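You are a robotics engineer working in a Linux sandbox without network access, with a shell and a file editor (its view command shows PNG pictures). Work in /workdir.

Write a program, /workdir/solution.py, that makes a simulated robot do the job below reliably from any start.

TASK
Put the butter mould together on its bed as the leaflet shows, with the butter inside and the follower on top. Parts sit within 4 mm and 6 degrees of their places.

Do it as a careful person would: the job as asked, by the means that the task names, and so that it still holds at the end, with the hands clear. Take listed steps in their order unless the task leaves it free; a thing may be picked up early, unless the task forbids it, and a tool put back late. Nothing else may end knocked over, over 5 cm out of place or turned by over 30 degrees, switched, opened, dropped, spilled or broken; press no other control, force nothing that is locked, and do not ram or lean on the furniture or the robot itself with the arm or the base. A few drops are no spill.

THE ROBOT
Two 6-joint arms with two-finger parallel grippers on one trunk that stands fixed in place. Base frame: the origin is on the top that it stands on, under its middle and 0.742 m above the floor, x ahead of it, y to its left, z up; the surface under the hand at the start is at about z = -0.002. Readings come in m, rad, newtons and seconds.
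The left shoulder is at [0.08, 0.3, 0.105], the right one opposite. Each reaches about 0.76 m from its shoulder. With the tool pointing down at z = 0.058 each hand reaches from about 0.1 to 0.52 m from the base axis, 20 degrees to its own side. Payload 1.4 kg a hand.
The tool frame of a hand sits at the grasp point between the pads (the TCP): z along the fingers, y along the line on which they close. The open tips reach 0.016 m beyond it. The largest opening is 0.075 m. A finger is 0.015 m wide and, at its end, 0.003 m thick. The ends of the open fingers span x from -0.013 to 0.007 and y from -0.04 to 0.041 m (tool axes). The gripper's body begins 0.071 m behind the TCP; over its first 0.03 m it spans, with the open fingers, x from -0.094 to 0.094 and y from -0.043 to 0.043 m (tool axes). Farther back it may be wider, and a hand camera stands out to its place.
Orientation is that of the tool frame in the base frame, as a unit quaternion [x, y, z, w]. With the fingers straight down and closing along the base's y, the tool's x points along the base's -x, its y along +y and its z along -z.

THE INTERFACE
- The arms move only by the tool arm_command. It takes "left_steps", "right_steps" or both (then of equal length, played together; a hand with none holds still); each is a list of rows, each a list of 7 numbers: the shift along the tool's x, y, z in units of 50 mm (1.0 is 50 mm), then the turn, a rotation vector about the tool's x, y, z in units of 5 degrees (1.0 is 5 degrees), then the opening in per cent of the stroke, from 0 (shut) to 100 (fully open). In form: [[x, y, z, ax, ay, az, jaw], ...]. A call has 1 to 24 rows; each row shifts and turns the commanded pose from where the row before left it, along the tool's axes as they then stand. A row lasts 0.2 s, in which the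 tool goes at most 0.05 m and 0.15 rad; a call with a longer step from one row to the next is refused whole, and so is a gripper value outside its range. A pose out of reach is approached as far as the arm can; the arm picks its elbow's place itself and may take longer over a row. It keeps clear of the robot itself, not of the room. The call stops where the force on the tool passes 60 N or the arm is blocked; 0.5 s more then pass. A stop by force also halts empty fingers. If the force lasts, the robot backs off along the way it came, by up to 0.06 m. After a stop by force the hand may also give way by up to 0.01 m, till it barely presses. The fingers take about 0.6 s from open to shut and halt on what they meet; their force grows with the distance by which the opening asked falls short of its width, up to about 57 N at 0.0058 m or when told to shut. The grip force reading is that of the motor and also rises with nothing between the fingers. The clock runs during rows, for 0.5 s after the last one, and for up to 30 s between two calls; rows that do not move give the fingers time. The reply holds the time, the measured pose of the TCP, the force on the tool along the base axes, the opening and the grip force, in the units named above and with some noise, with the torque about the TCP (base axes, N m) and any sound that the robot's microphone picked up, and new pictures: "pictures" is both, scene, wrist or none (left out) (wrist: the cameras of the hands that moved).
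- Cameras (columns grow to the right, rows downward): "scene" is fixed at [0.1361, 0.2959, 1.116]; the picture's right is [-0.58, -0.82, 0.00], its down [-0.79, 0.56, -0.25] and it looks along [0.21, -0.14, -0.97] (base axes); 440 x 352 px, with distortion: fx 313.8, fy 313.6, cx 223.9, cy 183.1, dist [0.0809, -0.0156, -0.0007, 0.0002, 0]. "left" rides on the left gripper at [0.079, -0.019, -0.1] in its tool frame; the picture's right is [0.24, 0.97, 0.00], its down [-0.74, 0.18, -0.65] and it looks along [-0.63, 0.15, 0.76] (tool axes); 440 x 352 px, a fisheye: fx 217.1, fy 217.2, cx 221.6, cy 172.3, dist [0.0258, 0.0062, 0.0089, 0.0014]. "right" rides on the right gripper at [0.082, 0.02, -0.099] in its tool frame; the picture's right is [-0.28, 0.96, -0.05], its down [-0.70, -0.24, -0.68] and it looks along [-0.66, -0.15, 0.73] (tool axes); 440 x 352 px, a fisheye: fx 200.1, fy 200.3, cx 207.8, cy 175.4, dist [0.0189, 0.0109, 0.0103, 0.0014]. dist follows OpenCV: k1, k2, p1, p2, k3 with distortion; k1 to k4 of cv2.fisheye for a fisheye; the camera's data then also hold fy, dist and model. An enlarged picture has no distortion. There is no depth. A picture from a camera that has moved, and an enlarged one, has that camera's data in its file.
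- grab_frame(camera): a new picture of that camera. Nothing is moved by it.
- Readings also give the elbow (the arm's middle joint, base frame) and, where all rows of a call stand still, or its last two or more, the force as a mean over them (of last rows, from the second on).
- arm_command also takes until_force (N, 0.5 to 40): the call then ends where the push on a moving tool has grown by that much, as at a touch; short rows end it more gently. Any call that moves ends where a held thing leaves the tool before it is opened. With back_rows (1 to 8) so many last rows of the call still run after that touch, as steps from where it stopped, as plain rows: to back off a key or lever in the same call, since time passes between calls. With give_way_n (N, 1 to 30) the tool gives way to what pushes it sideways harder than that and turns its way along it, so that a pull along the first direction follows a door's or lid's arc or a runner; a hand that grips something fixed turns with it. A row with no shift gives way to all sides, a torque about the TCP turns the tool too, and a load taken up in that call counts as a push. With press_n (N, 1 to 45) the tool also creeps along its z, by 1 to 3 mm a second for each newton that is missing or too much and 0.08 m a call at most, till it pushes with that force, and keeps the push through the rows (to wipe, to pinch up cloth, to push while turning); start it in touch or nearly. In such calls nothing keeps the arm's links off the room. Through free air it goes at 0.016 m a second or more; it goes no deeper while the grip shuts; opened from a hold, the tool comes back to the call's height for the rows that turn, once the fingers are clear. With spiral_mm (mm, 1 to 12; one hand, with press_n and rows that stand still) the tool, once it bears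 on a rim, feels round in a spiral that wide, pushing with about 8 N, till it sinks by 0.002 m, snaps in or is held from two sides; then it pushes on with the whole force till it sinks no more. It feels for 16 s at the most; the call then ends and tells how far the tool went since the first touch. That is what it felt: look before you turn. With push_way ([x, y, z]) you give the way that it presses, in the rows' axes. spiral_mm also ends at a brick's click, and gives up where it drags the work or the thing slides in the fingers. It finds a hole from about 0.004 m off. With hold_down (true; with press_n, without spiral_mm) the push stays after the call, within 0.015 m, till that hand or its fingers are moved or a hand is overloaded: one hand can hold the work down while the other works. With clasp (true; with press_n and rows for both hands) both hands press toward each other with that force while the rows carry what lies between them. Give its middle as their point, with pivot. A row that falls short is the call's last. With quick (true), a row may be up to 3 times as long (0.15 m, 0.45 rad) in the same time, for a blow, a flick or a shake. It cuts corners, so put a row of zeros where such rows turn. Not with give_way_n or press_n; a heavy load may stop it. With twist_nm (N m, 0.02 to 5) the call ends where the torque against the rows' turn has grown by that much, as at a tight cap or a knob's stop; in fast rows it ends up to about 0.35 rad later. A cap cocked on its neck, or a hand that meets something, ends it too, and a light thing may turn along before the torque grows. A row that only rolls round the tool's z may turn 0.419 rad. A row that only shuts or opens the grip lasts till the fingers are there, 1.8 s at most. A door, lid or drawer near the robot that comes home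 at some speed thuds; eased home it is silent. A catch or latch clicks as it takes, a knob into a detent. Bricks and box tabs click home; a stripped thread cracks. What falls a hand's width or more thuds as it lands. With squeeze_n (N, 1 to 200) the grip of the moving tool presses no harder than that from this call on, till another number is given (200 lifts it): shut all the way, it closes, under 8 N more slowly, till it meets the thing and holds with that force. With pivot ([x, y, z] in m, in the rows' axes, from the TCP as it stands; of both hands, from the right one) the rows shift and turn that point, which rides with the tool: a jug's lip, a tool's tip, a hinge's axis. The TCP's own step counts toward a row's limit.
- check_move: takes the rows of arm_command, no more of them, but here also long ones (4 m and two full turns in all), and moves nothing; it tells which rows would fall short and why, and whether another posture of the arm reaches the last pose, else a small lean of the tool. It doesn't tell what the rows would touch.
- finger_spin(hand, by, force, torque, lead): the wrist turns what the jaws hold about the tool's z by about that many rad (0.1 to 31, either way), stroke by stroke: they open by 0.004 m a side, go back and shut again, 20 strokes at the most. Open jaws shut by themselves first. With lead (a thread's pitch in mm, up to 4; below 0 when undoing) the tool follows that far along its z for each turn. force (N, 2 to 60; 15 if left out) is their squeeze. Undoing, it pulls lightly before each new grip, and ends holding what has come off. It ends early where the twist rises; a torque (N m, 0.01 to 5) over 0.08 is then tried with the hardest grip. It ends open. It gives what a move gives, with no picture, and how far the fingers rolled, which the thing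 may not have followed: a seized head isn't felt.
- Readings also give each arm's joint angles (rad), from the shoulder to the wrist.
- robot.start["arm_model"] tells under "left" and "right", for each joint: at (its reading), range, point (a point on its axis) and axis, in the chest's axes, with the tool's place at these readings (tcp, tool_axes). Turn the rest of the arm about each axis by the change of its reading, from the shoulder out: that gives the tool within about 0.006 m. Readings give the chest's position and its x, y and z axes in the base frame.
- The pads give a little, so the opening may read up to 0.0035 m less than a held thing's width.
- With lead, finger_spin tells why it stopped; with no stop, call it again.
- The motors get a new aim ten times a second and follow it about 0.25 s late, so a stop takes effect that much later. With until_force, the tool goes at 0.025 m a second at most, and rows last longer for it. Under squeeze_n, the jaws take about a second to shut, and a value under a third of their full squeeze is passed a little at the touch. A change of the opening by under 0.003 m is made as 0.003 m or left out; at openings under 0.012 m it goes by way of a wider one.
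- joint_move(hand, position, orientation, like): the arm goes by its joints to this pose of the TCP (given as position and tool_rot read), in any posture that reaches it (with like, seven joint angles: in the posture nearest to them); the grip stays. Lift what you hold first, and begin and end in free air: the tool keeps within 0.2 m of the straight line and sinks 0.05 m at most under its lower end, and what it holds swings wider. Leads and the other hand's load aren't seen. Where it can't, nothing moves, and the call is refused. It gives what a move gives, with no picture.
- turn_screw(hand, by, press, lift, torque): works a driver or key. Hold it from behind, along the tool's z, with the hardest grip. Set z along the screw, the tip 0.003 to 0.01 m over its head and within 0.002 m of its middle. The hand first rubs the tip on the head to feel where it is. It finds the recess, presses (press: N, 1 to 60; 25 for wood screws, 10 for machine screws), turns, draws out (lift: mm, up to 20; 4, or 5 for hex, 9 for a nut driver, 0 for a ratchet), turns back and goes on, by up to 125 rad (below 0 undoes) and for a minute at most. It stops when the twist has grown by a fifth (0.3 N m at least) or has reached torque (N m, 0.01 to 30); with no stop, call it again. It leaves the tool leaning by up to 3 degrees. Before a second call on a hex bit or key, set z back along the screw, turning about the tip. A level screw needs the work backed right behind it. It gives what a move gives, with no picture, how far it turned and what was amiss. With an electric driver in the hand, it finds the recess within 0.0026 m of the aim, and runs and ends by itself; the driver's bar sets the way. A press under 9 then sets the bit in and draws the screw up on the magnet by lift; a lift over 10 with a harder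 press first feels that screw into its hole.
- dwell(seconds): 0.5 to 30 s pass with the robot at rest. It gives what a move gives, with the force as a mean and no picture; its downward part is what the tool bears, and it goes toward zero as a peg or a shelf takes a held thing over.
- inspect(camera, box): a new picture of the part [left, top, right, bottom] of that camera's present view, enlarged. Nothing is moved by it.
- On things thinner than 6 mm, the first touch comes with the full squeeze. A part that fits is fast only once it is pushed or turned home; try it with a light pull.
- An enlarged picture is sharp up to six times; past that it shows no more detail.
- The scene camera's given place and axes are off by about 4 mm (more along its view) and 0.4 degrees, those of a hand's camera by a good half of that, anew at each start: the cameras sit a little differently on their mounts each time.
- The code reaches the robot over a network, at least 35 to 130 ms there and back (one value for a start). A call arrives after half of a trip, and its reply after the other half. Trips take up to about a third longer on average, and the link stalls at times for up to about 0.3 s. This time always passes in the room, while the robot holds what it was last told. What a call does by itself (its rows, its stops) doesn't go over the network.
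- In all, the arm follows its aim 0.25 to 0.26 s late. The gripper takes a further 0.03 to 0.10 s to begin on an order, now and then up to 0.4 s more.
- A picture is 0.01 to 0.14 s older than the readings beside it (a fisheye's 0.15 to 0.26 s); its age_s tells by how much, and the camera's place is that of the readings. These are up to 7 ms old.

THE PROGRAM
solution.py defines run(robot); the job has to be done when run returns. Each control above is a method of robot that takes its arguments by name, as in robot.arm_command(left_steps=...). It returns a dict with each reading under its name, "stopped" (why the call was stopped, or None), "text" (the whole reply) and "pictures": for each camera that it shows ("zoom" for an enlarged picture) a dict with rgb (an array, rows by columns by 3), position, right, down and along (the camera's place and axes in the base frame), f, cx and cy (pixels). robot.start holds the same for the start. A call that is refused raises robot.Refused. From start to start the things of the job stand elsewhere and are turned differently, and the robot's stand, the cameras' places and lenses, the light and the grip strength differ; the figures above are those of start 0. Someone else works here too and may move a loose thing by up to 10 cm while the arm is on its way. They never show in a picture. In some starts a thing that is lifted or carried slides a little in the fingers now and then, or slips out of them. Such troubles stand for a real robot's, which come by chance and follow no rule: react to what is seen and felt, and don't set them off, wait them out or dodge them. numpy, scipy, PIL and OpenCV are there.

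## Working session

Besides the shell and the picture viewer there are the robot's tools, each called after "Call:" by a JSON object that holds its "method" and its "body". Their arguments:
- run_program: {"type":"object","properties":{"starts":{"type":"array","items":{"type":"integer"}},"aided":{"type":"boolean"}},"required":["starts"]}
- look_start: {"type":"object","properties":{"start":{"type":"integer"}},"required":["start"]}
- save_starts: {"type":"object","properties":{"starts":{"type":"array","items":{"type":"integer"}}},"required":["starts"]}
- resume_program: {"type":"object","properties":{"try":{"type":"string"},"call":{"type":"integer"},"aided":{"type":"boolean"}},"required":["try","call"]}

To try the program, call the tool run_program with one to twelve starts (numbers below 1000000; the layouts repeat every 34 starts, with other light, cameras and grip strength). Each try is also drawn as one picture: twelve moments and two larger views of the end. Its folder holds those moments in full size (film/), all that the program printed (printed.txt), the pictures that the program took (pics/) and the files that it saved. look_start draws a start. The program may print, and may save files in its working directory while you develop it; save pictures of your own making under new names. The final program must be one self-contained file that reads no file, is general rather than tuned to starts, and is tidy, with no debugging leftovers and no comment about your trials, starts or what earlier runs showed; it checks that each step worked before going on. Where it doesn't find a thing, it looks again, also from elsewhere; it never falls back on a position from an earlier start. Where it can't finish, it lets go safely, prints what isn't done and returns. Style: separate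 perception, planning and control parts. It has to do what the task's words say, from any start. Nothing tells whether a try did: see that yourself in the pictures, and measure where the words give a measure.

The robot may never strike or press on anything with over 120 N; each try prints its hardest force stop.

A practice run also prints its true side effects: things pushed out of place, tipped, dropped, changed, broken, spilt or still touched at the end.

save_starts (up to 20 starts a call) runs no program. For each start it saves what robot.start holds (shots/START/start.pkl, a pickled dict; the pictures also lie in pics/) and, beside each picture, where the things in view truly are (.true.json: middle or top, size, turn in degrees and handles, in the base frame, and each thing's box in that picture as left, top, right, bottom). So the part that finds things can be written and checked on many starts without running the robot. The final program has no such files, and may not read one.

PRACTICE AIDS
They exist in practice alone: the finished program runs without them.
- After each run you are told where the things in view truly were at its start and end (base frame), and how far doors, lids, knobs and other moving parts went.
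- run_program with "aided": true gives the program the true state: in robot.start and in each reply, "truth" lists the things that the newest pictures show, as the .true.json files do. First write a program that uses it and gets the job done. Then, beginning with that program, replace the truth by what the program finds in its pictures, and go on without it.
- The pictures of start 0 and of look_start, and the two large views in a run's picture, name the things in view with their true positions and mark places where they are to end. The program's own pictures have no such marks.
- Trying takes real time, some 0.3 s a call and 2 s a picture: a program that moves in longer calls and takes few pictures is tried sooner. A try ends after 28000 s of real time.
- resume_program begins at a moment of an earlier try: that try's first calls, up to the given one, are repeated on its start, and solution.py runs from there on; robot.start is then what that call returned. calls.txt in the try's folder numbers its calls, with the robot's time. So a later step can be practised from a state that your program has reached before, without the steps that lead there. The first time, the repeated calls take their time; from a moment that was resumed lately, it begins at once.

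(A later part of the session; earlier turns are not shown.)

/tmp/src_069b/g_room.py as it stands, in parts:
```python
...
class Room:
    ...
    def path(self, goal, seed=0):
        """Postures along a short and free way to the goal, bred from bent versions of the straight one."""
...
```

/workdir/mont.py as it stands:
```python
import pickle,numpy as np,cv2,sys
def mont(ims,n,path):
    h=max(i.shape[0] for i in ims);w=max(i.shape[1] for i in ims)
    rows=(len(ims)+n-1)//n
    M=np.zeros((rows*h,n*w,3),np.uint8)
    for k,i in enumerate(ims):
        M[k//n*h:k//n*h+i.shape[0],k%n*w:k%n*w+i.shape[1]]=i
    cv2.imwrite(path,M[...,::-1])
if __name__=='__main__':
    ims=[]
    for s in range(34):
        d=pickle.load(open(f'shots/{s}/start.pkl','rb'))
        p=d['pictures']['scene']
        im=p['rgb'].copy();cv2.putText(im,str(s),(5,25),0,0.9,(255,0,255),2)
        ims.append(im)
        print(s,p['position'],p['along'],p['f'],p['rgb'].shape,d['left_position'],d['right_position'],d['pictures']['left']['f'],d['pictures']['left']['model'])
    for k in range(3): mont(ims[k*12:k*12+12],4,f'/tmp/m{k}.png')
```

```bash
cd /workdir && cat src/h_route.py
```

```text
APPROACH = 0.05         # from how far back along the fingers a hand comes in
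FINGER_GAP = 0.004      # the least room between an open finger and the part
PAD = shift(0.001, 0, -0.008)


def grips(kit, kind, figure, need=0):
    """Ways to hold a part: tool poses in its frame, the widths between the pads, and costs.

    Each fan of grips is given by the middle of the pads, the closing axis, the width along that, the usual
    direction of the fingers, the degrees that they may swing either way about the axis, and a cost.
    A need of 1 adds awkward grips for parts that lie far off or hemmed in, and 2 those for overturned parts.
    """
    x, y, z = np.eye(3)
    knob = [np.array([np.sin(a), np.cos(a), 0]) for a in np.arange(6) * np.pi / 6]
    fans = {
        "side": [((along, 0, 44), y, 16, -z, 70, abs(along) / 80) for along in (0, -25, 25)],
        "end": [((along, 0, 41), y, 12, -z, 60, abs(along) / 60) for along in (0, -8, 8)],
        "bar": [((-1, 0, 12), y, 26, -z, 60, 0), ((-5, 0, 14), y, 26, -z, 60, 0.2), ((36, 0, 10), y, 18, -z, 50, 0.8),
                ((0, 0, 23), x, 24, -z, 70, 0.8), ((0, -8, 22), x, 24, -z, 45, 1.3), ((0, 8, 22), x, 24, -z, 45, 1.3)],
        "pin": [((0, 0, 0), y, 18, -z, 120, 0)],
        "butter": [((0, 0, height), y, 53, -z, 40, cost) for height, cost in ((36, 0), (40, 0.1), (43, 0.4))],
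        "follower": [((0, 0, 45), axis, 30, -z, 60, 0) for axis in knob],
        "block": [((along, 0, 0), axis, width, -x, 130, along / 50)
                  for along in (0, 20) for axis, width in ((y, 44), (z, 32))],
    }[kind] + (need > 0) * {
        "side": [((along, 0, 48), y, 16, -z, 70, 1.5) for along in (-55, 55)],
        "end": [((along, 0, 43), y, 12, -z, 70, 1) for along in (-18, 18)],
        "bar": [((along, 0, 10), y, 18, -z, 60, 1.2) for along in (60, 85)],
        "pin": [((0, 0, -22), z, 60, x, 0, 2), ((0, 0, -24), y, 7, x, 40, 2), ((0, 0, -41), y, 7, x, 50, 2.5)],
        "butter": [((along, 0, 28), y, 53, -z, 70, 0.8 + along / 10) for along in (0, 10, 20)],
        "follower": [((0, 0, 45), axis, 30, -z, 120, 1) for axis in knob],
    }.get(kind, []) + (need > 1) * {
        "side": [((along, 0, 33), z, 66, y, 170, (along / 45) ** 2) for along in (0, -30, 30, -72, 72)]
                + [((along, 0, 20), y, 16, z, 60, abs(along) / 40) for along in (0, -55, 55)]
                + [((sign * 85, 0, 33), y, 16, -sign * x, 80, 3) for sign in (-1, 1)],
        "end": [((along, 0, 29), z, 58, y, 170, 0) for along in (0, 12, 24)]
               + [((22, 0, 29), y, 12, -x, 60, 0), ((0, 0, 12), x, 68.4, y, 60, 1)],
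        "bar": [((along, 0, 6), axis, width, usual, 170, 0) for along in (40, 70, 100)
                for axis, width, usual in ((y, 18, z), (z, 12, y))]
               + [((0, 0, 11), y, 26, z, 120, 0), ((0, 0, 12), z, 24, y, 170, 0)],
        "pin": [((0, 0, -38), y, 7, x + z, 50, 0)],
        "butter": [((along, 0, 23), axis, width, -x, 130, along / 10)
                   for along in (0, 20) for axis, width in ((y, 53), (z, 46))],
        "follower": [((along, 0, 7), y, 55.8, z, 170, along / 40) for along in (0, 30)]
                    + [((36, 0, 9), z, 18, -x, 120, 1)],
    }.get(kind, [])
    if need and kind in ("side", "end", "butter"):       # a shallow pinch, askew to the faces, reaches farthest
        width, top = np.ptp(kit.shapes[kind].blocks[0, 1:], axis=1) / kit.mm
        for skew in np.array([-19, -10, 10, 19] + [-27, 27] * (kind == "side")) * DEG:
            depth, tilted = 12 if kind == "butter" else 9, turn(x=skew)[:3, :3]
            middle = (top - depth - width / 2 * np.tan(abs(skew))) * z + 8 * tilted[:, 2]
            cost = (1.5 + 18 * skew ** 2) * (3 if kind == "butter" else 1)
            fans.append((middle, tilted[:, 1], width / np.cos(skew) + depth * np.sin(abs(skew)),
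                         -tilted[:, 2], 40, cost))
    found = []
    for middle, axis, width, usual, swing, cost in fans:
        balls = figure.hand_balls(width * kit.mm + 0.014)
        for degrees, flip in itertools.product(range(-swing, swing + 1, 5 if kind == "pin" else 10), (1, -1)):
            along, closing = apply(turn(*axis * degrees * DEG), unit(usual)), flip * axis
            grip = pose(np.column_stack([np.cross(closing, along), closing, along]), np.multiply(middle, kit.mm)) @ PAD
            grip = grip @ shift(z=-0.002 if kind == "pin" else -0.003 * (axis is z))
            gaps = gaps_to(kit.shapes[kind].blocks, apply(grip, balls[:, :3])) - balls[:, 3]
            twin = flip < 0 and kind == "pin" and axis is y
            if (not twin and width * kit.mm < WIDEST - 0.003
                    and (gaps > np.where(balls[:, 2] < -0.07, 0.004, -0.004)).all()):
                found.append((grip, width * kit.mm, cost))
    return found


def pokes(part, point, way, figure):
    """Ways to push a part with shut fingers near a point of it, in the form that grips() gives."""
    balls, found, level = figure.hand_balls(0.0), [], pose(part.local[:3, :3].T, point)
    for tilt, side, roll in itertools.product((0, 15, 30, 45, 58), range(0, 360, 30), range(0, 360, 45)):
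        tool = (level @ turn(z=side * DEG) @ turn(y=np.pi - tilt * DEG)
                @ turn(z=(roll - side) * DEG) @ shift(-0.002, 0, -0.013))
        for back in np.arange(0, 0.012, 0.0005) if tilt or not side else ():
            poke = shift(*(-back * way)) @ tool
            gaps = gaps_to(part.shape.blocks, apply(poke, balls[:, :3])) - balls[:, 3]
            if gaps.min() > 0:
                found += [(poke, 0.0, 100 * back)] * bool(balls[gaps < 0.004, 2].min(initial=0) > -0.03)
                break
    return found


class Spot:
    """A place for a part. The track leads from a pose in free air to the one at which it is let go."""

    def __init__(self, track, cost=0.0):
        self.track, self.cost = np.array(track), cost


def from_above(where, cost=0.0):
    return Spot([shift(z=0.04) @ where, shift(z=0.008) @ where, where], cost)


def corner_first(kit, half, depth, short, inset, dip, press, roll, pitch, sx, sy):
    """Into a tight recess: one corner dips in, finds the recess's corner, and the part is righted."""
    corner, dipped = kit.at(sx * half[0], sy * half[1]), depth - dip
    steps = [(-inset, -3.2, depth + 18, 1, 1), (-inset, -3.2, depth + 4, 1, 1),
             (-inset, -3.2, dipped, 1, 1), (2, -3.2, dipped, 1, 1),
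             (2, -2, depth - 2.3, 1, 0), (0.5, press, depth - 2.6, 1, 0), (0, press, depth - 5.5, 0.8, 0),
             (0, press / 2, depth - 7, 0, 0), (0, 0.4, short, 0, 0)]
    return [corner @ kit.at(sx * x, sy * y, z) @ turn(-sy * roll * a * DEG, sx * pitch * b * DEG) @ inverse(corner)
            for x, y, z, a, b in steps]


def threading(kit, out, slope, swerve):
    """A bar so many mm out of its seat. To spare room behind, it comes in aslant, as far as the mortise lets it."""
    share, play = (np.interp(out, (62, 92, 107, 120, 130), row)
                   for row in ((0, 0.4, 0.6, 1, 1.7), (0, 4.5, 13, 25, 34)))
    mouth, slant = kit.at(17, 0, 7), turn(y=min(slope, play) * DEG, z=np.clip(swerve * share, -play, play) * DEG)
    return mouth @ slant @ inverse(mouth) @ kit.at(-out, 0, 1.2)


def ways_in(kit, kind, seat, start=130):
    """The spots by which a part can go into its seat; a bar may start fewer mm out, if it is part way in."""
    if kind in ("side", "end", "follower"):
        sizes = dict(side=((105, 8), 8, 0, 4.5, 3.6, 3, 14, 2.2), end=((34.2, 6), 58, 1, 3, 2.3, 2, 14, 4),
                     follower=((50.4, 27.9), 12, 2, 3, 2.3, 1.5, 4, 2.5))[kind]
        ways = [(corner_first(kit, *sizes, sx, sy), 0.3 * (kind == "side" and sy > 0))
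                for sx in (-1, 1) for sy in (-1, 1)]
    elif kind == "bar":
        angles = [(0, 0)] + [(5, 0), (3, -9), (3, 9), (2, -25), (2, 25), (5, -25), (5, 25)] * (start > 80)
        ways = [([threading(kit, min(out, start), slope, swerve) for out in (130, 120, 107, 92, max(short, 48), short)],
                 cost + slope / 8 + np.sqrt(abs(swerve)) / 2)
                for short, cost in ((0, 0), (16, 0.8), (30, 1.0), (62, 5)) if short < max(start - 23, 1)
                for slope, swerve in angles]
    elif kind == "pin":
        mouth = kit.at(z=-14)
        ways = [([mouth @ turn(x=-1.5 * DEG * (out > 0)) @ inverse(mouth) @ kit.at(z=out)
                  for out in (64, 49, 34, short)], cost)
                for short, cost in ((0, 0), (10, 0.3), (20, 0.7), (28, 1.2))]
    else:
        ways = [([kit.at(z=out) for out in (76, 63, 50, short)], (short - 20) / 15) for short in (20, 24, 28, 32, 36)]
    return [Spot(seat @ np.array(track), cost) for track, cost in ways]


class Leg:
    """One carry or push: the arm, its grip in the part's frame, the width of that, and where the part goes.

    If the other hand is to take the part there, in the air, the relay is the leg of that hand.
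    """

    def __init__(self, part, limb, grip, width, spot, cost, relay=None):
        self.part, self.limb, self.grip, self.width = part, limb, grip, width
        self.spot, self.cost, self.relay = spot, cost, relay

    def postures(self, track):
        tools = track[[0, -1, -1]] @ self.grip
        tools[-1] = tools[-1] @ shift(z=-APPROACH)
        return list(self.limb.kin.solve(tools))


class Router:
    """Finds the best way to bring a part to one of some spots, setting it down on the way if need be."""

    LEG_COST, UNCHECKED = 2.5, 0.25

    def __init__(self, scene, part, ways, whim=0):
        """A whim above zero shuffles the costs, so that a route that has failed is not taken again."""
        self.scene, self.part, self.limbs = scene, part, list(scene.cameras.limbs.values())
        self.random, self.whim = np.random.default_rng(whim), min(whim, 3) / 2
        self.rooms = [Room(scene, limb, part) for limb in self.limbs]
        self.loose = [body for body in self.rooms[0].bodies
                      if body is not scene.bed and Mould(scene).entered(body)[0] is None]
        self.holder = next((limb for limb in self.limbs if limb.held is part), None)
        if self.holder:
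            ways.append((inverse(part.local), self.holder.stance.opening, np.inf))
        self.grips, self.widths, self.grip_costs = (np.array(column) for column in zip(*ways))
        self.grip_costs = self.grip_costs + self.whim * self.random.random(len(ways))
        self.turns = scene.kit.symmetries(part.kind) if self.widths.any() else np.eye(4)[None]

    def costs(self, track, exact):
        """For each arm, like turn of the part and grip, the cost of leading the part along the track."""
        tools = track[:, None, None] @ self.turns[:, None] @ self.grips
        out = np.full((2,) + tools.shape[1:3], np.inf)
        usable = np.nonzero(tools[-1, :, :, 2, 2] < -0.3)
        tools = np.concatenate([tools[:, usable[0], usable[1]], tools[-1:, usable[0], usable[1]] @ shift(z=-APPROACH)])
        for room, costs in zip(self.rooms, out):
            q = room.limb.kin.solve(tools)
            margin = room.margin(q).min(0)
            cost = 1.5 * shortfall(margin, 0.25) + 0.7 * np.arccos(np.minimum(-tools[-1, :, 2, 2], 1)) ** 2
            cost += sum(1.5 * np.exp(-(norm(q - posture).min(0) / 0.3) ** 2) for posture in room.limb.setbacks)
            cost[(margin < (0.0 if self.holder else 0.04)) | (np.ptp(q, axis=0).max(1, initial=0) > 1.3)] = np.inf
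            for width in np.unique(self.widths) if exact else ():
                some = np.flatnonzero(np.isfinite(cost) & (self.widths[usable[1]] == width))
                if len(some):
                    cost[some] += self.crowding(room, q[:, some], width)
            costs[usable] = cost
        return out

    @staticmethod
    def crowding(room, q, width):
        shut = room.clearance(q[:-2:1 + (len(q) > 7)].reshape(-1, 6), width)[0].reshape(-1, q.shape[1])
        gap, out = (values.reshape(2, -1)
                    for values in room.clearance(q[-2:].reshape(-1, 6), min(width + 2 * FINGER_GAP, WIDEST)))
        close, loose = np.minimum(shut.min(0), gap[0]), np.minimum(shut[0], gap[1])
        cost = 3 * shortfall(close, 0.007) + 1.5 * shortfall(loose, 0.016) + out.max(0)
        return np.where((close > -0.005) & (loose > 0), cost, np.inf)

    def pick_ups(self, source):
        """The costs of coming to hold the part; source is the track out of where it lies."""
        if not self.holder:
            return self.costs(source, True) + self.grip_costs
        costs = np.full((2, len(self.turns), len(self.grips)), np.inf)
        costs[self.limbs.index(self.holder), 0, -1] = 0
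        return costs

    def best(self, source, goals, direct=True):
        """The first leg of the cheapest route, or None."""
        first = self.pick_ups(source)
        if not goals or np.isinf(first).all():
            return None
        leg = self.search(first, goals, [])
        if not direct and (not leg or leg.cost > first.min() + self.LEG_COST + 1):
            rest = self.scene.kit.rests(self.part.kind)[0]
            leg = self.search(first, goals, rest_spots(self.scene, self.part, rest, self.random)) or leg
        return leg

    def search(self, first, goals, rests):
        """Checks the spots of the cheapest route for room, again and again; unchecked spots grow dearer meanwhile."""
        spots = [Spot(spot.track, spot.cost + self.whim * self.random.random()) for spot in goals + rests]
        checked = {}
        table = np.array([self.costs(spot.track, False).min(1).ravel() + spot.cost for spot in spots])
        table[len(goals):] += self.UNCHECKED
        for count in range(150):
            table[[i not in checked for i in range(len(spots))]] += count / 700
            route, cost = self.cheapest(first.min(1).ravel(), table, len(goals))
            if not np.isfinite(cost):
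                return None
            if all(i in checked for _, i in route):
                (arm, grip), i = divmod(route[0][0], len(self.grips)), route[0][1]
                taken, put = (self.turns[costs[arm, :, grip].argmin()] for costs in (first, checked[i]))
                spot = Spot(spots[i].track @ put @ inverse(taken))
                debug("route", self.part.kind, cost, len(spots), len(checked), [(*divmod(g, len(self.grips)), i) for g, i in route])
                return Leg(self.part, self.limbs[arm], taken @ self.grips[grip], self.widths[grip], spot, cost)
            for i in {i for _, i in route} - set(checked):
                checked[i] = self.costs(spots[i].track, True)
                table[i] = checked[i].min(1).ravel() + spots[i].cost + self.obstruction(spots[i])
        return None

    def obstruction(self, spot):
        """A cost for loose things in the part's own way."""
        points = np.concatenate([apply(where, dots(self.part.shape, 0.015)) for where in spot.track])
        return 3 * shortfall(gaps_between(self.loose, points).min(), 0.005)

    def cheapest(self, holding, table, goals):
        """The cheapest chain of (arm and grip, spot) that ends on one of the first spots, and its cost."""
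< truncated lines 251-293 >
...wding(apart.reshape(len(takes), len(balls), -1),
                                                        balls[:, 3], mine[:, 3])
        return costs

    def meeting_places(self):
        """Poses of the part between the arms, with costs: it is best held low, free and not over the bed."""
        random, points, bodies = self.giver.random, dots(self.part.shape), self.giver.rooms[0].bodies
        for rotation in Rotation.random(500, random).as_matrix():
            middle = random.uniform((0.2, -0.14, 0.08), (0.46, 0.14, 0.2))
            where = pose(rotation, middle) @ shift(*-self.part.shape.centre)
            gap = min(gaps_between(bodies, apply(where, points)).min(), apply(where, points)[:, 2].min())
            if gap > 0.04:
                beside = gaps_between([self.scene.bed], middle[None] * (1, 1, 0))[0]
                yield where, 8 * middle[2] + 1.5 * shortfall(beside, 0.08)

    def best(self, source):
        first = self.giver.pick_ups(source)
        picks = first.min(1)
        some = np.argsort(picks.min(0))[:min(40, np.isfinite(picks.min(0)).sum())]
        pairs, options, legs = np.array([self.pair_costs(grip) for grip in some]), [], []
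        for where, cost in self.meeting_places() if len(some) else ():
            gives = (self.giver.costs(where[None], False)[:, 0] + picks)[:, some]
            takes = (self.taker.costs(where[None], False) + self.take_costs)[::-1].reshape(2, 1, -1)
            totals = gives[:, :, None] + pairs + takes + cost
            options.append((totals.min(), where, *np.unravel_index(totals.argmin(), totals.shape)))
        for cost, where, arm, grip, take in sorted(options, key=lambda option: option[0])[:30]:
            grip, rooms = some[grip], self.giver.rooms[::1 - 2 * arm]
            holds = (self.giver.grips[grip], self.giver.widths[grip]), (self.takes[take], self.widths[take])
            postures = [room.limb.kin.solve(where @ tool)[None] for room, (tool, _) in zip(rooms, holds)]
            (mine, radii), (theirs, others) = (room.balls(q, width)
                                               for room, q, (_, width) in zip(rooms, postures, holds))
            cost += self.crowding(cdist(mine[0], theirs[0]), radii, others) + self.COST
            cost += sum(10 * shortfall(gap[0], 0.03) + out[0]
                        for gap, out in (room.clearance(q, WIDEST) for room, q in zip(rooms, postures)))
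            taken = self.giver.turns[first[arm, :, grip].argmin()]
            spot, leg = Spot([where @ inverse(taken)] * 2), None
            for room, (tool, width) in zip(rooms[::-1], holds[::-1]):
                leg = Leg(self.part, room.limb, taken @ tool, width, spot, cost, leg)
            legs += [leg] * bool(np.isfinite(cost))
        return min(legs, key=lambda leg: leg.cost, default=None)


def slants(kit, kind, tools):
    """For tool poses in a part's frame, how far from straight down they point when the part rests as usual."""
    ups = (kit.rests(kind)[0] @ kit.symmetries(kind))[:, 2, :3]
    return np.arccos(np.clip(-tools[..., :3, 2] @ ups.T, -1, 1).max(-1))


def rest_spots(scene, part, rest, random):
    """Free places on the table, in many headings, for a part that rests in the given way."""
    room, spots = Room(scene, scene.cameras.limbs["left"], part), []
    cells = scene.cells[::3, ::3].reshape(-1, 2)
    cells = cells[(room.outside(cells) < -0.02) & (cells[:, 0] > 0.12)]
    cells = random.permutation(np.pad(cells, ((0, 0), (0, 1)), constant_values=scene.level))
    cells = cells[(gaps_between(room.bodies, cells) > 0.015) & scene.is_bare(cells)]
    for degrees in range(0, 360, 15) if len(cells) else ():
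        turned = turn(z=degrees * DEG) @ rest
        points = cells[:, None] + apply(turned, dots(part.shape))
        gap = gaps_between(room.bodies, points.reshape(-1, 3)).reshape(len(cells), -1).min(1)
        free = np.flatnonzero((gap > 0.012) & (scene.is_bare(points).mean(1) > 0.9)
                              & (room.outside(points).max(1) < 0.02))
        spots += [from_above(shift(*cells[i]) @ turned, shortfall(gap[i], 0.04)) for i in np.roll(free, degrees)[:24]]
    return spots


class Mould:
    """Tells how far the parts, as they were last seen, are in their seats."""

    def __init__(self, scene):
        self.scene = scene

    def seats(self, kind):
        return [self.scene.bed.local @ seat for seat in self.scene.kit.seats().get(kind, [])]

    def offset(self, part, seat):
        """The shift of a part's middle from its seat, in the seat's axes, and the angle between them."""
        turns = inverse(seat) @ part.world @ self.scene.kit.symmetries(part.kind)
        away = apply(inverse(seat), part.centre) - part.shape.centre
        away[2] = max(away[2], away[2] / 4)      # a part can only seem to lie below its seat
        return away, lean(turns[0]) if part.kind == "pin" else norm(rotvec(turns)).min()

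    def sits(self, part):
        play = (0.35, 0.35, 1) if part.kind == "butter" else 1
        askew = 1.4 * DEG if self.stands_free(part) else 5 * DEG
        offsets = (self.offset(part, seat) for seat in self.seats(part.kind))
        return part.parent is None and any(norm(away * play) < 3.2 * MM and angle < askew for away, angle in offsets)

    def stands_free(self, part):
        """Tells whether a part is a side that nothing has been built onto yet."""
        return part.kind == "side" and all(self.entered(end)[0] is None for end in self.scene.of_kind("end"))

    def align(self, part, seat, out=0.0):
        """Takes a part to be straight in its seat, or straight above it."""
        options = shift(z=out) @ seat @ self.scene.kit.symmetries(part.kind)
        part.local = min(options, key=lambda where: norm(twist_between(where, part.local)))

    def straighten(self):
        """Little shows of ends and pins that are deep in their seats, but these leave them no way to be askew."""
        for part in self.scene.of_kind("end") + self.scene.of_kind("pin"):
            seat, out = self.entered(part)
            if part.parent is None and seat is not None and out < 12 * MM:
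                self.align(part, seat, out)

    def entered(self, part):
        """The seat that a part is some way into and how far it is still out, or None and None."""
        kit = self.scene.kit
        for seat in self.seats(part.kind):
            (*aside, out), angle = self.offset(part, seat)
            if part.kind == "bar":
                mouth = kit.at(17, 0, 6)
                (out, *aside), angle = (inverse(part.world @ mouth) @ seat @ mouth)[:3, 3], angle / 2.5
            depth = dict(side=8, bar=123, pin=42, follower=12).get(part.kind, 56) * kit.mm
            if angle < 16 * DEG and -5 * MM < out < depth and norm(np.array(aside)) < (12 if part.parent else 9) * MM:
                return seat, out
        return None, None

    def litters(self, part):
        """Tells whether a part lies loose on the bed."""
        return (self.entered(part)[0] is None
                and gaps_between([self.scene.bed], apply(part.world, dots(part.shape)) * (1, 1, 0)).min() < -0.003)

    def free_seats(self, part):
        """The seats for a part that no other has entered."""
        taken = [self.entered(other)[0] for other in self.scene.of_kind(part.kind) if other is not part]
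        return [seat for seat in self.seats(part.kind) if not any(np.array_equal(seat, other) for other in taken)]

    def ways_in(self, part):
        kit, (seat, out) = self.scene.kit, self.entered(part)
        if part.kind == "bar" and seat is not None:
            return ways_in(kit, "bar", seat, float(out / kit.mm) + 8)
        return [spot for seat in self.free_seats(part) for spot in ways_in(kit, part.kind, seat)]

    def way_out(self, part):
        """The track by which a part comes free of where it is; a bar that is part way in stays there."""
        if part.kind == "pin" and abs(part.world[2, 2]) < 0.95:
            part.local = part.local @ turn(z=wrap(24 * np.arctan2(part.world[2, 1], part.world[2, 0])) / 24)
        seat, out = self.entered(part)
        if seat is None:
            return np.array([shift(z=0.035) @ part.world, part.world])
        rise = 0 if part.kind == "bar" else self.ways_in(part)[0].track[0, 2, 3] - seat[2, 3] - out
        return np.array([shift(z=rise) @ part.world, part.world])

    def undone(self):
        return [kind for kind in self.scene.kit.seats()
                if sum(map(self.sits, self.scene.of_kind(kind))) < len(self.seats(kind))]


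class Planner:
    """Chooses the next carry or push."""

    DEAR = 8.0      # a route that costs more is worth improving by other means

    def __init__(self, scene):
        self.scene, self.mould, self.whim = scene, Mould(scene), 0
        self.figure = scene.cameras.limbs["left"].figure

    def carry(self, part, goals, direct=False):
        """The first leg toward one of the goals; awkward means are weighed only where the plain ones do badly."""
        source, leg = self.mould.way_out(part), None
        for need in (0, 1):
            if not leg or leg.cost > self.DEAR - 1:
                router = Router(self.scene, part, grips(self.scene.kit, part.kind, self.figure, need), self.whim)
                leg = self.cheapest([leg, router.best(source, goals, direct)])
        if not direct and (not leg or leg.cost > self.DEAR + 3) and self.overturned(part):
            leg = self.cheapest([leg, Relay(self.scene, part, self.figure, self.whim).best(source)])
        return leg

    def overturned(self, part):
        """Tells whether a part lies, or is held, so that it cannot well be set down in the usual way."""
        down, limit = (np.eye(4), 60 * DEG) if part.parent else (turn(x=np.pi), 35 * DEG)
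        return bool(slants(self.scene.kit, part.kind, inverse(part.local) @ down) > limit)

    @staticmethod
    def cheapest(legs):
        return min(filter(None, legs), key=lambda leg: leg.cost, default=None)

    def push(self, part, point, way, track):
        """A leg that pushes a part, at one of its points and along one of its axes, through the poses of a track."""
        track = np.array([part.local @ shift(*(-0.008 * way))] * 2 + list(track))
        ways = pokes(part, point, way, self.figure)
        return Router(self.scene, part, ways, self.whim).best(track[:2], [Spot(track)]) if ways else None

    def push_home(self, part):
        seat, out = self.mould.entered(part)
        way = np.array([1.0, 0, 0]) if part.kind == "bar" else -UP * np.sign(part.local[2, 2])
        block = min(part.shape.blocks, key=lambda block: (way @ block).min())
        reach = out + (0 if part.kind in ("butter", "follower") else 2.5 * MM)
        track = [shift(*(seat[:3, 0] if part.kind == "bar" else -UP) * reach * share) @ part.local
                 for share in (0.5, 1)]
        return self.push(part, block.mean(1) - way * np.ptp(block, axis=1) / 2, way, track)

    def free_spots(self, part, away_from=(), rest=None):
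        """Places on the table for a thing, by default the same way up as it is now."""
        if rest is None:
            rest = pose(part.world[:3, :3])
            rest = shift(*-apply(rest, part.shape.centre)[:2], -apply(rest, part.shape.corners)[:, 2].min()) @ rest
        spots = rest_spots(self.scene, part, rest, np.random.default_rng(self.whim))
        for spot, place in itertools.product(spots, away_from):
            spot.cost += 40 * shortfall(norm(spot.track[-1, :2, 3] - place[:2]), 0.2)
        return spots

    def clearing(self, part, goals, cost):
        """A loose thing that is much in the way of a part's route, and spots for it; or None."""
        scene, mould = self.scene, self.mould
        places = [part.centre] + [apply(seat, (-0.09, 0, 0)) for seat in mould.seats("bar") if "bar" in mould.undone()]
        loose = [body for body in scene.bodies
                 if body.kind in scene.LOOSE and body is not part and mould.entered(body)[0] is None]
        near = np.array([part.centre] + [goal.track[0, :3, 3] for goal in goals])
        for other in sorted(loose, key=lambda body: gaps_between([body], near).min())[:3]:
            scene.bodies.remove(other)
            leg = self.carry(part, goals) if gaps_between([other], near).min() < 0.13 else None
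            scene.bodies.append(other)
            if leg and leg.cost + 4 < cost:
                spots = self.free_spots(other, places)
                first = self.carry(other, spots, True)
                if first and first.cost + leg.cost + 4 * (1 + (other.kind == "block")) < cost:
                    return first, spots
        return None

    def shove(self, part, cost):
        """A push along the table after which, or after one more like it, a part is much easier to pick up; or None."""
        holds = grips(self.scene.kit, part.kind, self.figure, 1 + self.overturned(part))
        router, found = Router(self.scene, part, holds), []
        room, points = router.rooms[0], dots(part.shape, 0.012)

        def pick_up(where):
            return router.pick_ups(np.array([shift(z=0.035) @ where, where])).min()

        def crowded(track):
            swept = np.concatenate([apply(where, points) for where in track])
            return np.sum(np.maximum(0.002 - gaps_between(room.bodies, swept), 0))

        worst = min(pick_up(part.local), cost) - 3
        radii = norm((apply(part.local, points) - part.centre)[:, :2])
        inertia = (1.5 if part.kind == "butter" else 0.7) * (radii ** 2).mean()
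        ways = [way for way in np.vstack([np.eye(3), -np.eye(3)]) if abs(part.local[2, :3] @ way) < 0.5 and worst > 0]
        for block, way, aside, length in itertools.product(part.shape.blocks, ways, (0, -0.38, 0.38), (0.02, 0.045)):
            point = block.mean(1) + (aside * np.cross(part.local[2, :3], way) - way / 2) * np.ptp(block, axis=1)
            lever, force = apply(part.local, point) - part.centre, unit(part.local[:3, :3] @ way * (1, 1, 0))
            spin = np.cross(lever, force)[2] / inertia + 1e-3
            hub = shift(*(part.centre + np.cross(UP, force) / spin))
            angle = length * spin / (1 + inertia * spin ** 2)
            track = [hub @ turn(z=angle * share) @ inverse(hub) @ part.local for share in (0.25, 0.5, 0.75, 1)]
            if abs(angle) < 0.8 and crowded(track) < 2 * crowded([part.local]) + 0.002:
                after = pick_up(track[-1])
                if min(after, worst) > 2 * self.DEAR:
                    after = min(after, pick_up(track[-1] @ inverse(part.local) @ track[-1]) + self.DEAR)
                found += [(after + abs(angle), point, way, track)] * bool(after < worst)
        legs = []
        for after, point, way, track in sorted(found, key=lambda option: option[0])[:8]:
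            leg = self.push(part, point, way, track)
            if leg and leg.cost + after < worst + 2:
                leg.cost += after
                legs.append(leg)
        return self.cheapest(legs)
```

```bash
cd /workdir && awk '$2>740 && $2<792 {printf "%s:%s:%s ", $1,$2,substr($4,1,1)} END{print ""}' runs/074_start634/calls.txt; ls runs/074_start634/pics/*.png | xargs -n1 basename | sort -n | awk -F_ '$1>790' | tr '\n' ' '; cat runs/074_start634/pics/956_left.json | head -c 600; cat dev/lib.py; cat build.py
```

```text
662:740.6:a 663:741.6:a 664:742.5:a 665:743.7:a 666:744.9:a 667:746.1:a 668:747.3:a 669:748.2:a 670:749.2:a 671:750.2:a 672:752.0:a 673:752.0:g 674:752.1:i 675:752.2:i 676:752.3:i 677:761.3:a 678:761.4:g 679:766.5:a 680:767.6:a 681:767.7:g 682:767.8:i 683:767.9:i 684:768.0:i 685:769.5:a 686:769.5:g 687:769.6:i 688:769.7:i 689:769.8:i 690:771.5:a 691:772.5:a 692:773.5:a 693:774.7:a 694:775.7:d 695:776.8:d 696:777.8:a 697:778.8:d 698:779.8:a 699:780.9:d 700:781.9:a 701:782.9:d 702:784.3:a 703:785.4:d 704:786.4:d 705:787.5:d 706:788.6:d 707:789.5:a 708:790.7:a 709:791.8:d 
792_left.png 793_zoom.png 794_zoom.png 795_zoom.png 799_left.png 800_zoom.png 801_zoom.png 802_zoom.png 807_left.png 808_zoom.png 809_zoom.png 810_zoom.png 813_left.png 814_zoom.png 815_zoom.png 816_zoom.png 818_right.png 822_left.png 823_zoom.png 824_zoom.png 825_zoom.png 827_left.png 828_zoom.png 829_zoom.png 830_zoom.png 895_left.png 896_zoom.png 897_zoom.png 898_zoom.png 900_right.png 902_left.png 903_zoom.png 904_zoom.png 905_zoom.png 910_left.png 911_zoom.png 912_zoom.png 913_zoom.png 923_left.png 924_zoom.png 925_zoom.png 926_zoom.png 929_left.png 930_zoom.png 931_zoom.png 932_zoom.png 934_right.png 936_left.png 937_zoom.png 938_zoom.png 942_left.png 943_zoom.png 944_zoom.png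 952_left.png 953_zoom.png 954_zoom.png 956_left.png 957_zoom.png 958_zoom.png 959_zoom.png 962_left.png 963_zoom.png 964_zoom.png 965_zoom.png 980_left.png 981_zoom.png 982_zoom.png 983_zoom.png 986_left.png 987_zoom.png 988_zoom.png 989_zoom.png 993_left.png 994_zoom.png 995_zoom.png 996_zoom.png 997_left.png 998_zoom.png 999_zoom.png 1000_zoom.png 1001_left.png 1002_zoom.png 1003_zoom.png 1004_zoom.png 1005_left.png 1006_zoom.png 1007_zoom.png 1008_zoom.png 1009_left.png 1010_zoom.png 1011_zoom.png 1012_zoom.png 1013_left.png 1014_zoom.png 1015_zoom.png 1016_zoom.png 1017_left.png 1018_zoom.png 1019_zoom.png 1020_zoom.png 1021_left.png 1022_zoom.png 1023_zoom.png 1024_zoom.png 1025_left.png 1026_zoom.png 1027_zoom.png 1028_zoom.png {"position": [0.2461, 0.2111, 0.1866], "right": [-0.4695, 0.8784, -0.0888], "down": [0.2667, 0.237, 0.9342], "along": [0.8417, 0.4149, -0.3455], "f": 210.9, "cx": 231.8, "cy": 179.3, "fy": 211.0, "dist": [0.0144, 0.0126, 0.0105, 0.0011], "model": "fisheye", "age_s": 0.229}import sys,glob,pickle,json,time,os
sys.path.insert(0,'/workdir')
for f in sorted(glob.glob('/workdir/src/*.py'))+['/workdir/dev/harness.py']: exec(compile(open(f).read(),f,'exec'))
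from mont import mont
VERB+=os.environ.get('V','').split()
def draw(pic,bodies,others=(),k=2,gain=1.3,text=None):
    o=Outline(pic,bodies,others,2.0)
    im=cv2.resize(np.clip(pic.rgb*gain,0,255).astype(np.uint8),None,fx=k,fy=k,interpolation=cv2.INTER_CUBIC)
    cols=[(0,255,0),(0,255,255),(255,0,255),(255,255,255),(80,140,255),(255,0,0)]
    for p,i in zip(o.pixels,o.owner):
        x,y=np.rint((p+0.5)*k-0.5).astype(int); im[y,x]=cols[i%6]
        if k>1: im[y,x+1]=cols[i%6]
    if text: cv2.putText(im,text,(4,16),0,0.5,(255,255,0),1)
    return im
def saved(run,n,tag='look'): return restore(min(glob.glob('/workdir/runs/%s_start%s/%s_*'%(*run.split('_'),tag)),key=lambda f:abs(int(f[-8:-4])-int(n))))
def crop(p,b,others,k=3,size=420,text=None):
    im=np.pad(draw(p,[b],others,k),((size,size),(size,size),(0,0)));u=np.clip(np.int32(p.project(b.centre)*k),0,p.size*k)+size//2;im=im[u[1]:u[1]+size,u[0]:u[0]+size].copy()
    if text: cv2.putText(im,text,(4,16),0,0.5,(255,255,0),1)
    return im
import glob,re,ast
text=''.join(open(f).read() for f in sorted(glob.glob('/workdir/src/*.py')))
out=[l for l in text.split('\n') if not re.match(r'\s*(if .*: )?debug(_save)?\(',l)]
text='\n'.join(out).rstrip()+'\n\n\ndef run(robot):\n    Job(robot).run()\n'
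ast.parse(text);assert 'debug' not in text and 'REC.' not in text
open('/workdir/solution.py','w').write(text);print(len(out),'lines')
```

```bash
cd /workdir && cat > /tmp/v.py <<'E'
import glob,cv2,os,sys
sys.path.insert(0,'/workdir');from mont import mont
d,a,b=sys.argv[1],int(sys.argv[2]),int(sys.argv[3])
fs=sorted(glob.glob(f'runs/{d}/pics/*.png'),key=lambda f:int(os.path.basename(f).split('_')[0]))
fs=[f for f in fs if a<=int(os.path.basename(f).split('_')[0])<=b]
ims=[]
for i,f in enumerate(fs):
    if 'zoom' not in f and i+1<len(fs) and 'zoom' in fs[i+1]:
        im=cv2.imread(f)[...,::-1].copy();cv2.putText(im,os.path.basename(f),(5,22),0,0.7,(0,255,255),2);ims.append(im)
mont(ims,4,'/tmp/a.png')
E
python /tmp/v.py 074_start634 730 932
```

```text
(no output)
```

View /tmp/a.png

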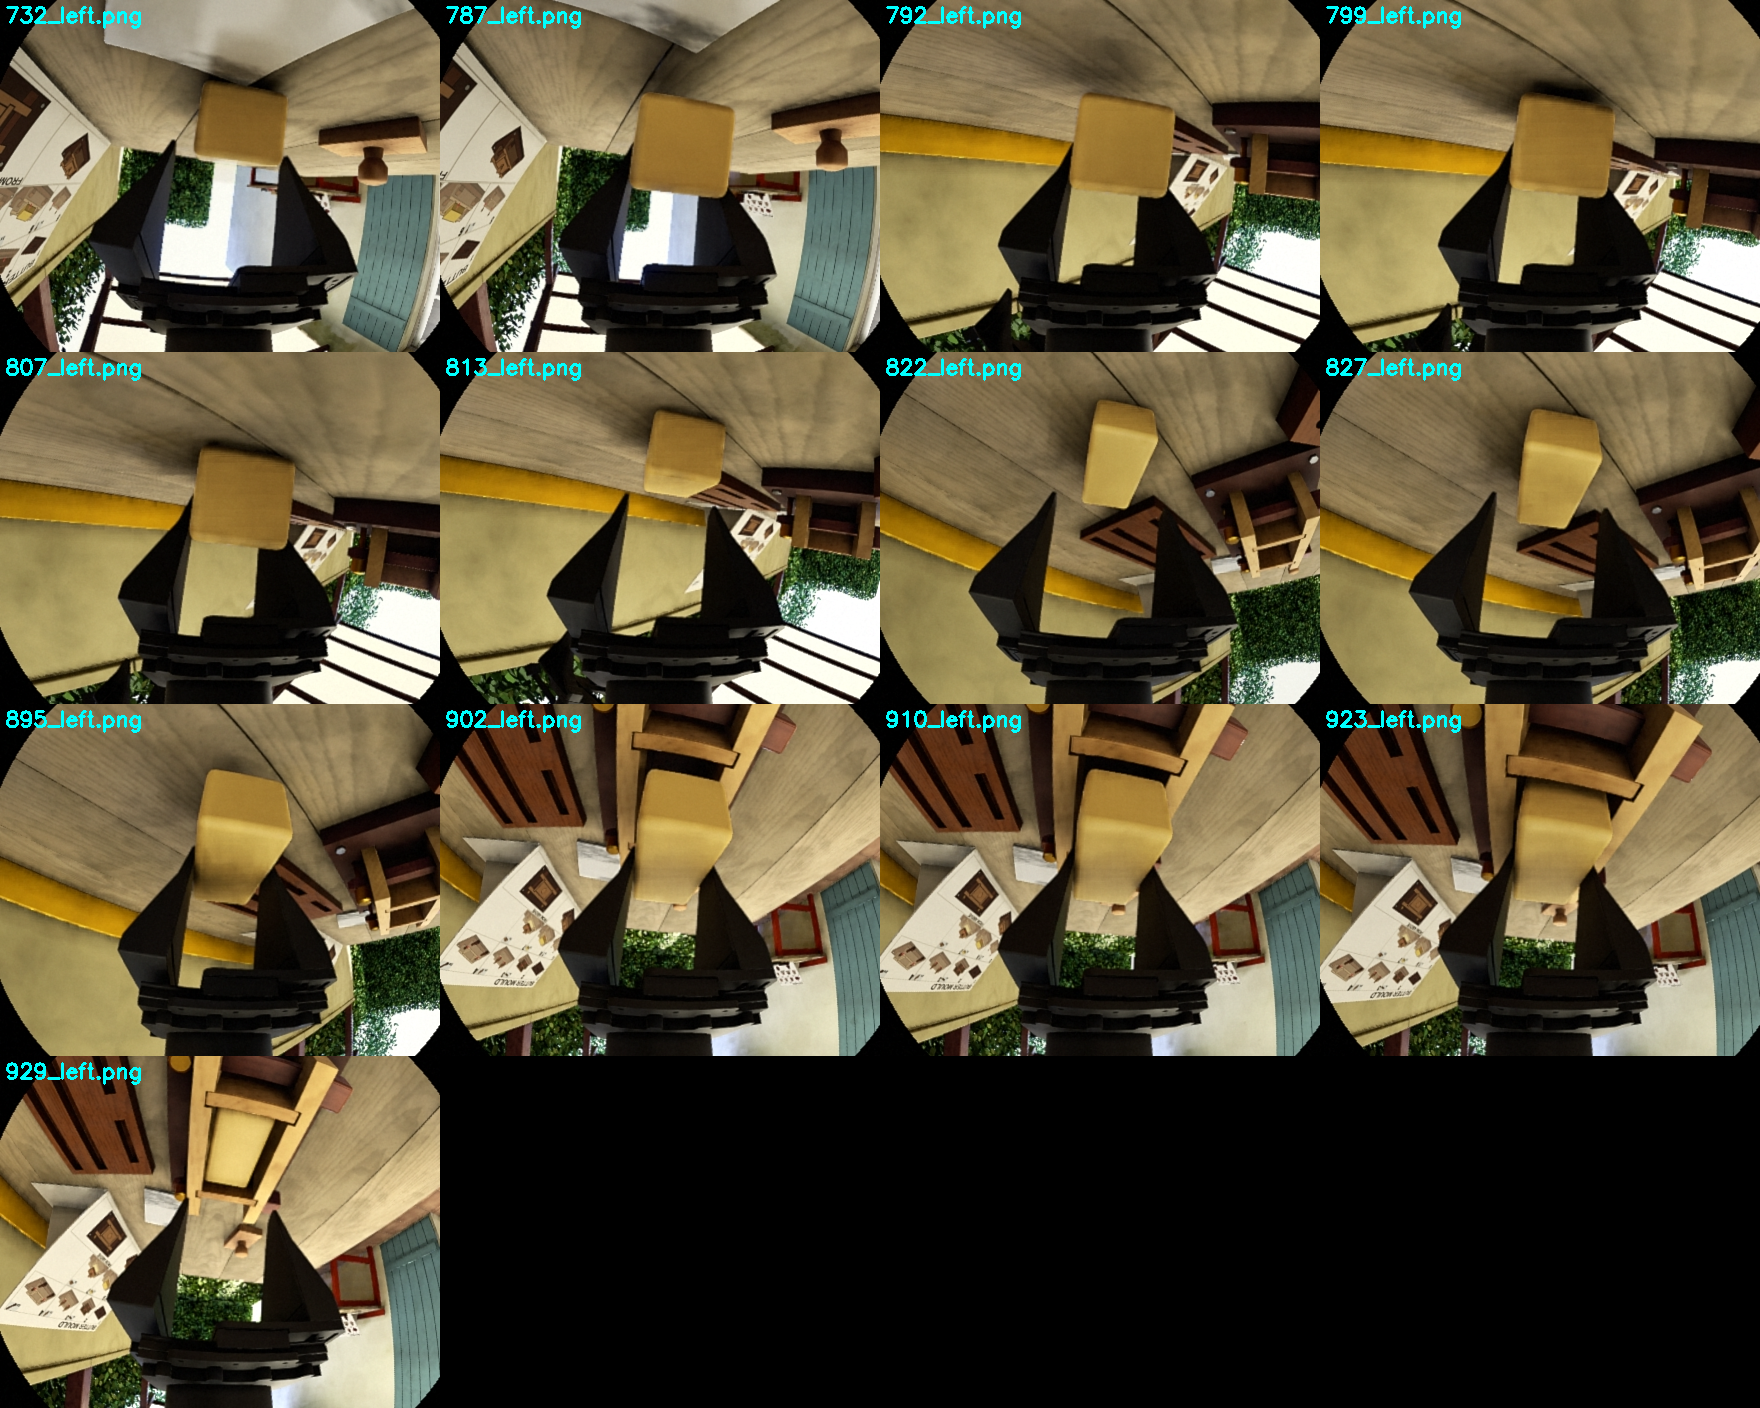

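```bash
cd /workdir && cat > solution.py <<'E'
def run(robot):
    s=robot.start
    print(s['time'],s['left_grip_width'],s['left_finger_force'],s['left_wrist_force'],s['left_position'])
    rs=[robot.dwell(seconds=0.5) for _ in range(4)]
    print([(r['left_grip_width'],r['left_finger_force']) for r in rs])
E
```

```text
(no output)
```

Call:
{"method": "resume_program", "body": {"try": "074_start634", "call": 765}}

```text
start 634: the program ran to its end; ended at 850 s after 4 calls; force stops 0; side effects: bm butter broken; the hand isn't clear of bm butter; picture: runs/075_start634/film.png
truly, at the start (base frame, m): long mould side middle [0.512, 0.133, 0.032], turned -124.0 degrees; short mould end middle [0.492, 0.21, 0.028], turned 59.0 degrees; tie bar middle [0.178, 0.351, 0.007], turned 146.0 degrees; brass pin middle [0.256, -0.032, 0.002], turned 163.0 degrees; long mould side middle [0.552, 0.107, 0.032], turned -124.0 degrees; short mould end middle [0.433, 0.123, 0.028], turned 56.0 degrees; tie bar middle [0.135, -0.017, 0.007], turned 121.0 degrees; brass pin middle [0.394, 0.009, 0.002], turned -103.0 degrees; butter pat middle [0.596, 0.427, 0.026], turned 90.0 degrees; knobbed follower middle [0.494, 0.523, 0.021], turned -141.0 degrees; buttermilk jug middle [0.337, -0.412, 0.101], turned 29.0 degrees
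truly, at the end (base frame, m): long mould side middle [0.333, 0.284, 0.041], turned -130.0 degrees; short mould end middle [0.396, 0.303, 0.045], turned -40.0 degrees; tie bar middle [0.309, 0.201, 0.049], turned -131.0 degrees; brass pin middle [0.451, 0.288, 0.036], turned -72.0 degrees; long mould side middle [0.387, 0.238, 0.041], turned 50.0 degrees; short mould end middle [0.324, 0.217, 0.045], turned -40.0 degrees; tie bar middle [0.409, 0.322, 0.049], turned -129.0 degrees; brass pin middle [0.35, 0.166, 0.036], turned 38.0 degrees; butter pat middle [0.315, 0.021, 0.018], turned 0.0 degrees; knobbed follower middle [0.494, 0.523, 0.021], turned -141.0 degrees; pin holder middle [0.187, 0.161, 0.011], turned -162.0 degrees; board holder middle [0.507, 0.136, 0.004], turned -124.0 degrees; buttermilk jug middle [0.337, -0.412, 0.101], turned 29.0 degrees
845.7 0.0555 0.0 [0.6, 0.1, -0.8] [0.2849, 0.027, 0.063]
[(0.0555, 0.0), (0.0555, 0.0), (0.0555, 0.0), (0.0555, 0.1)]
```

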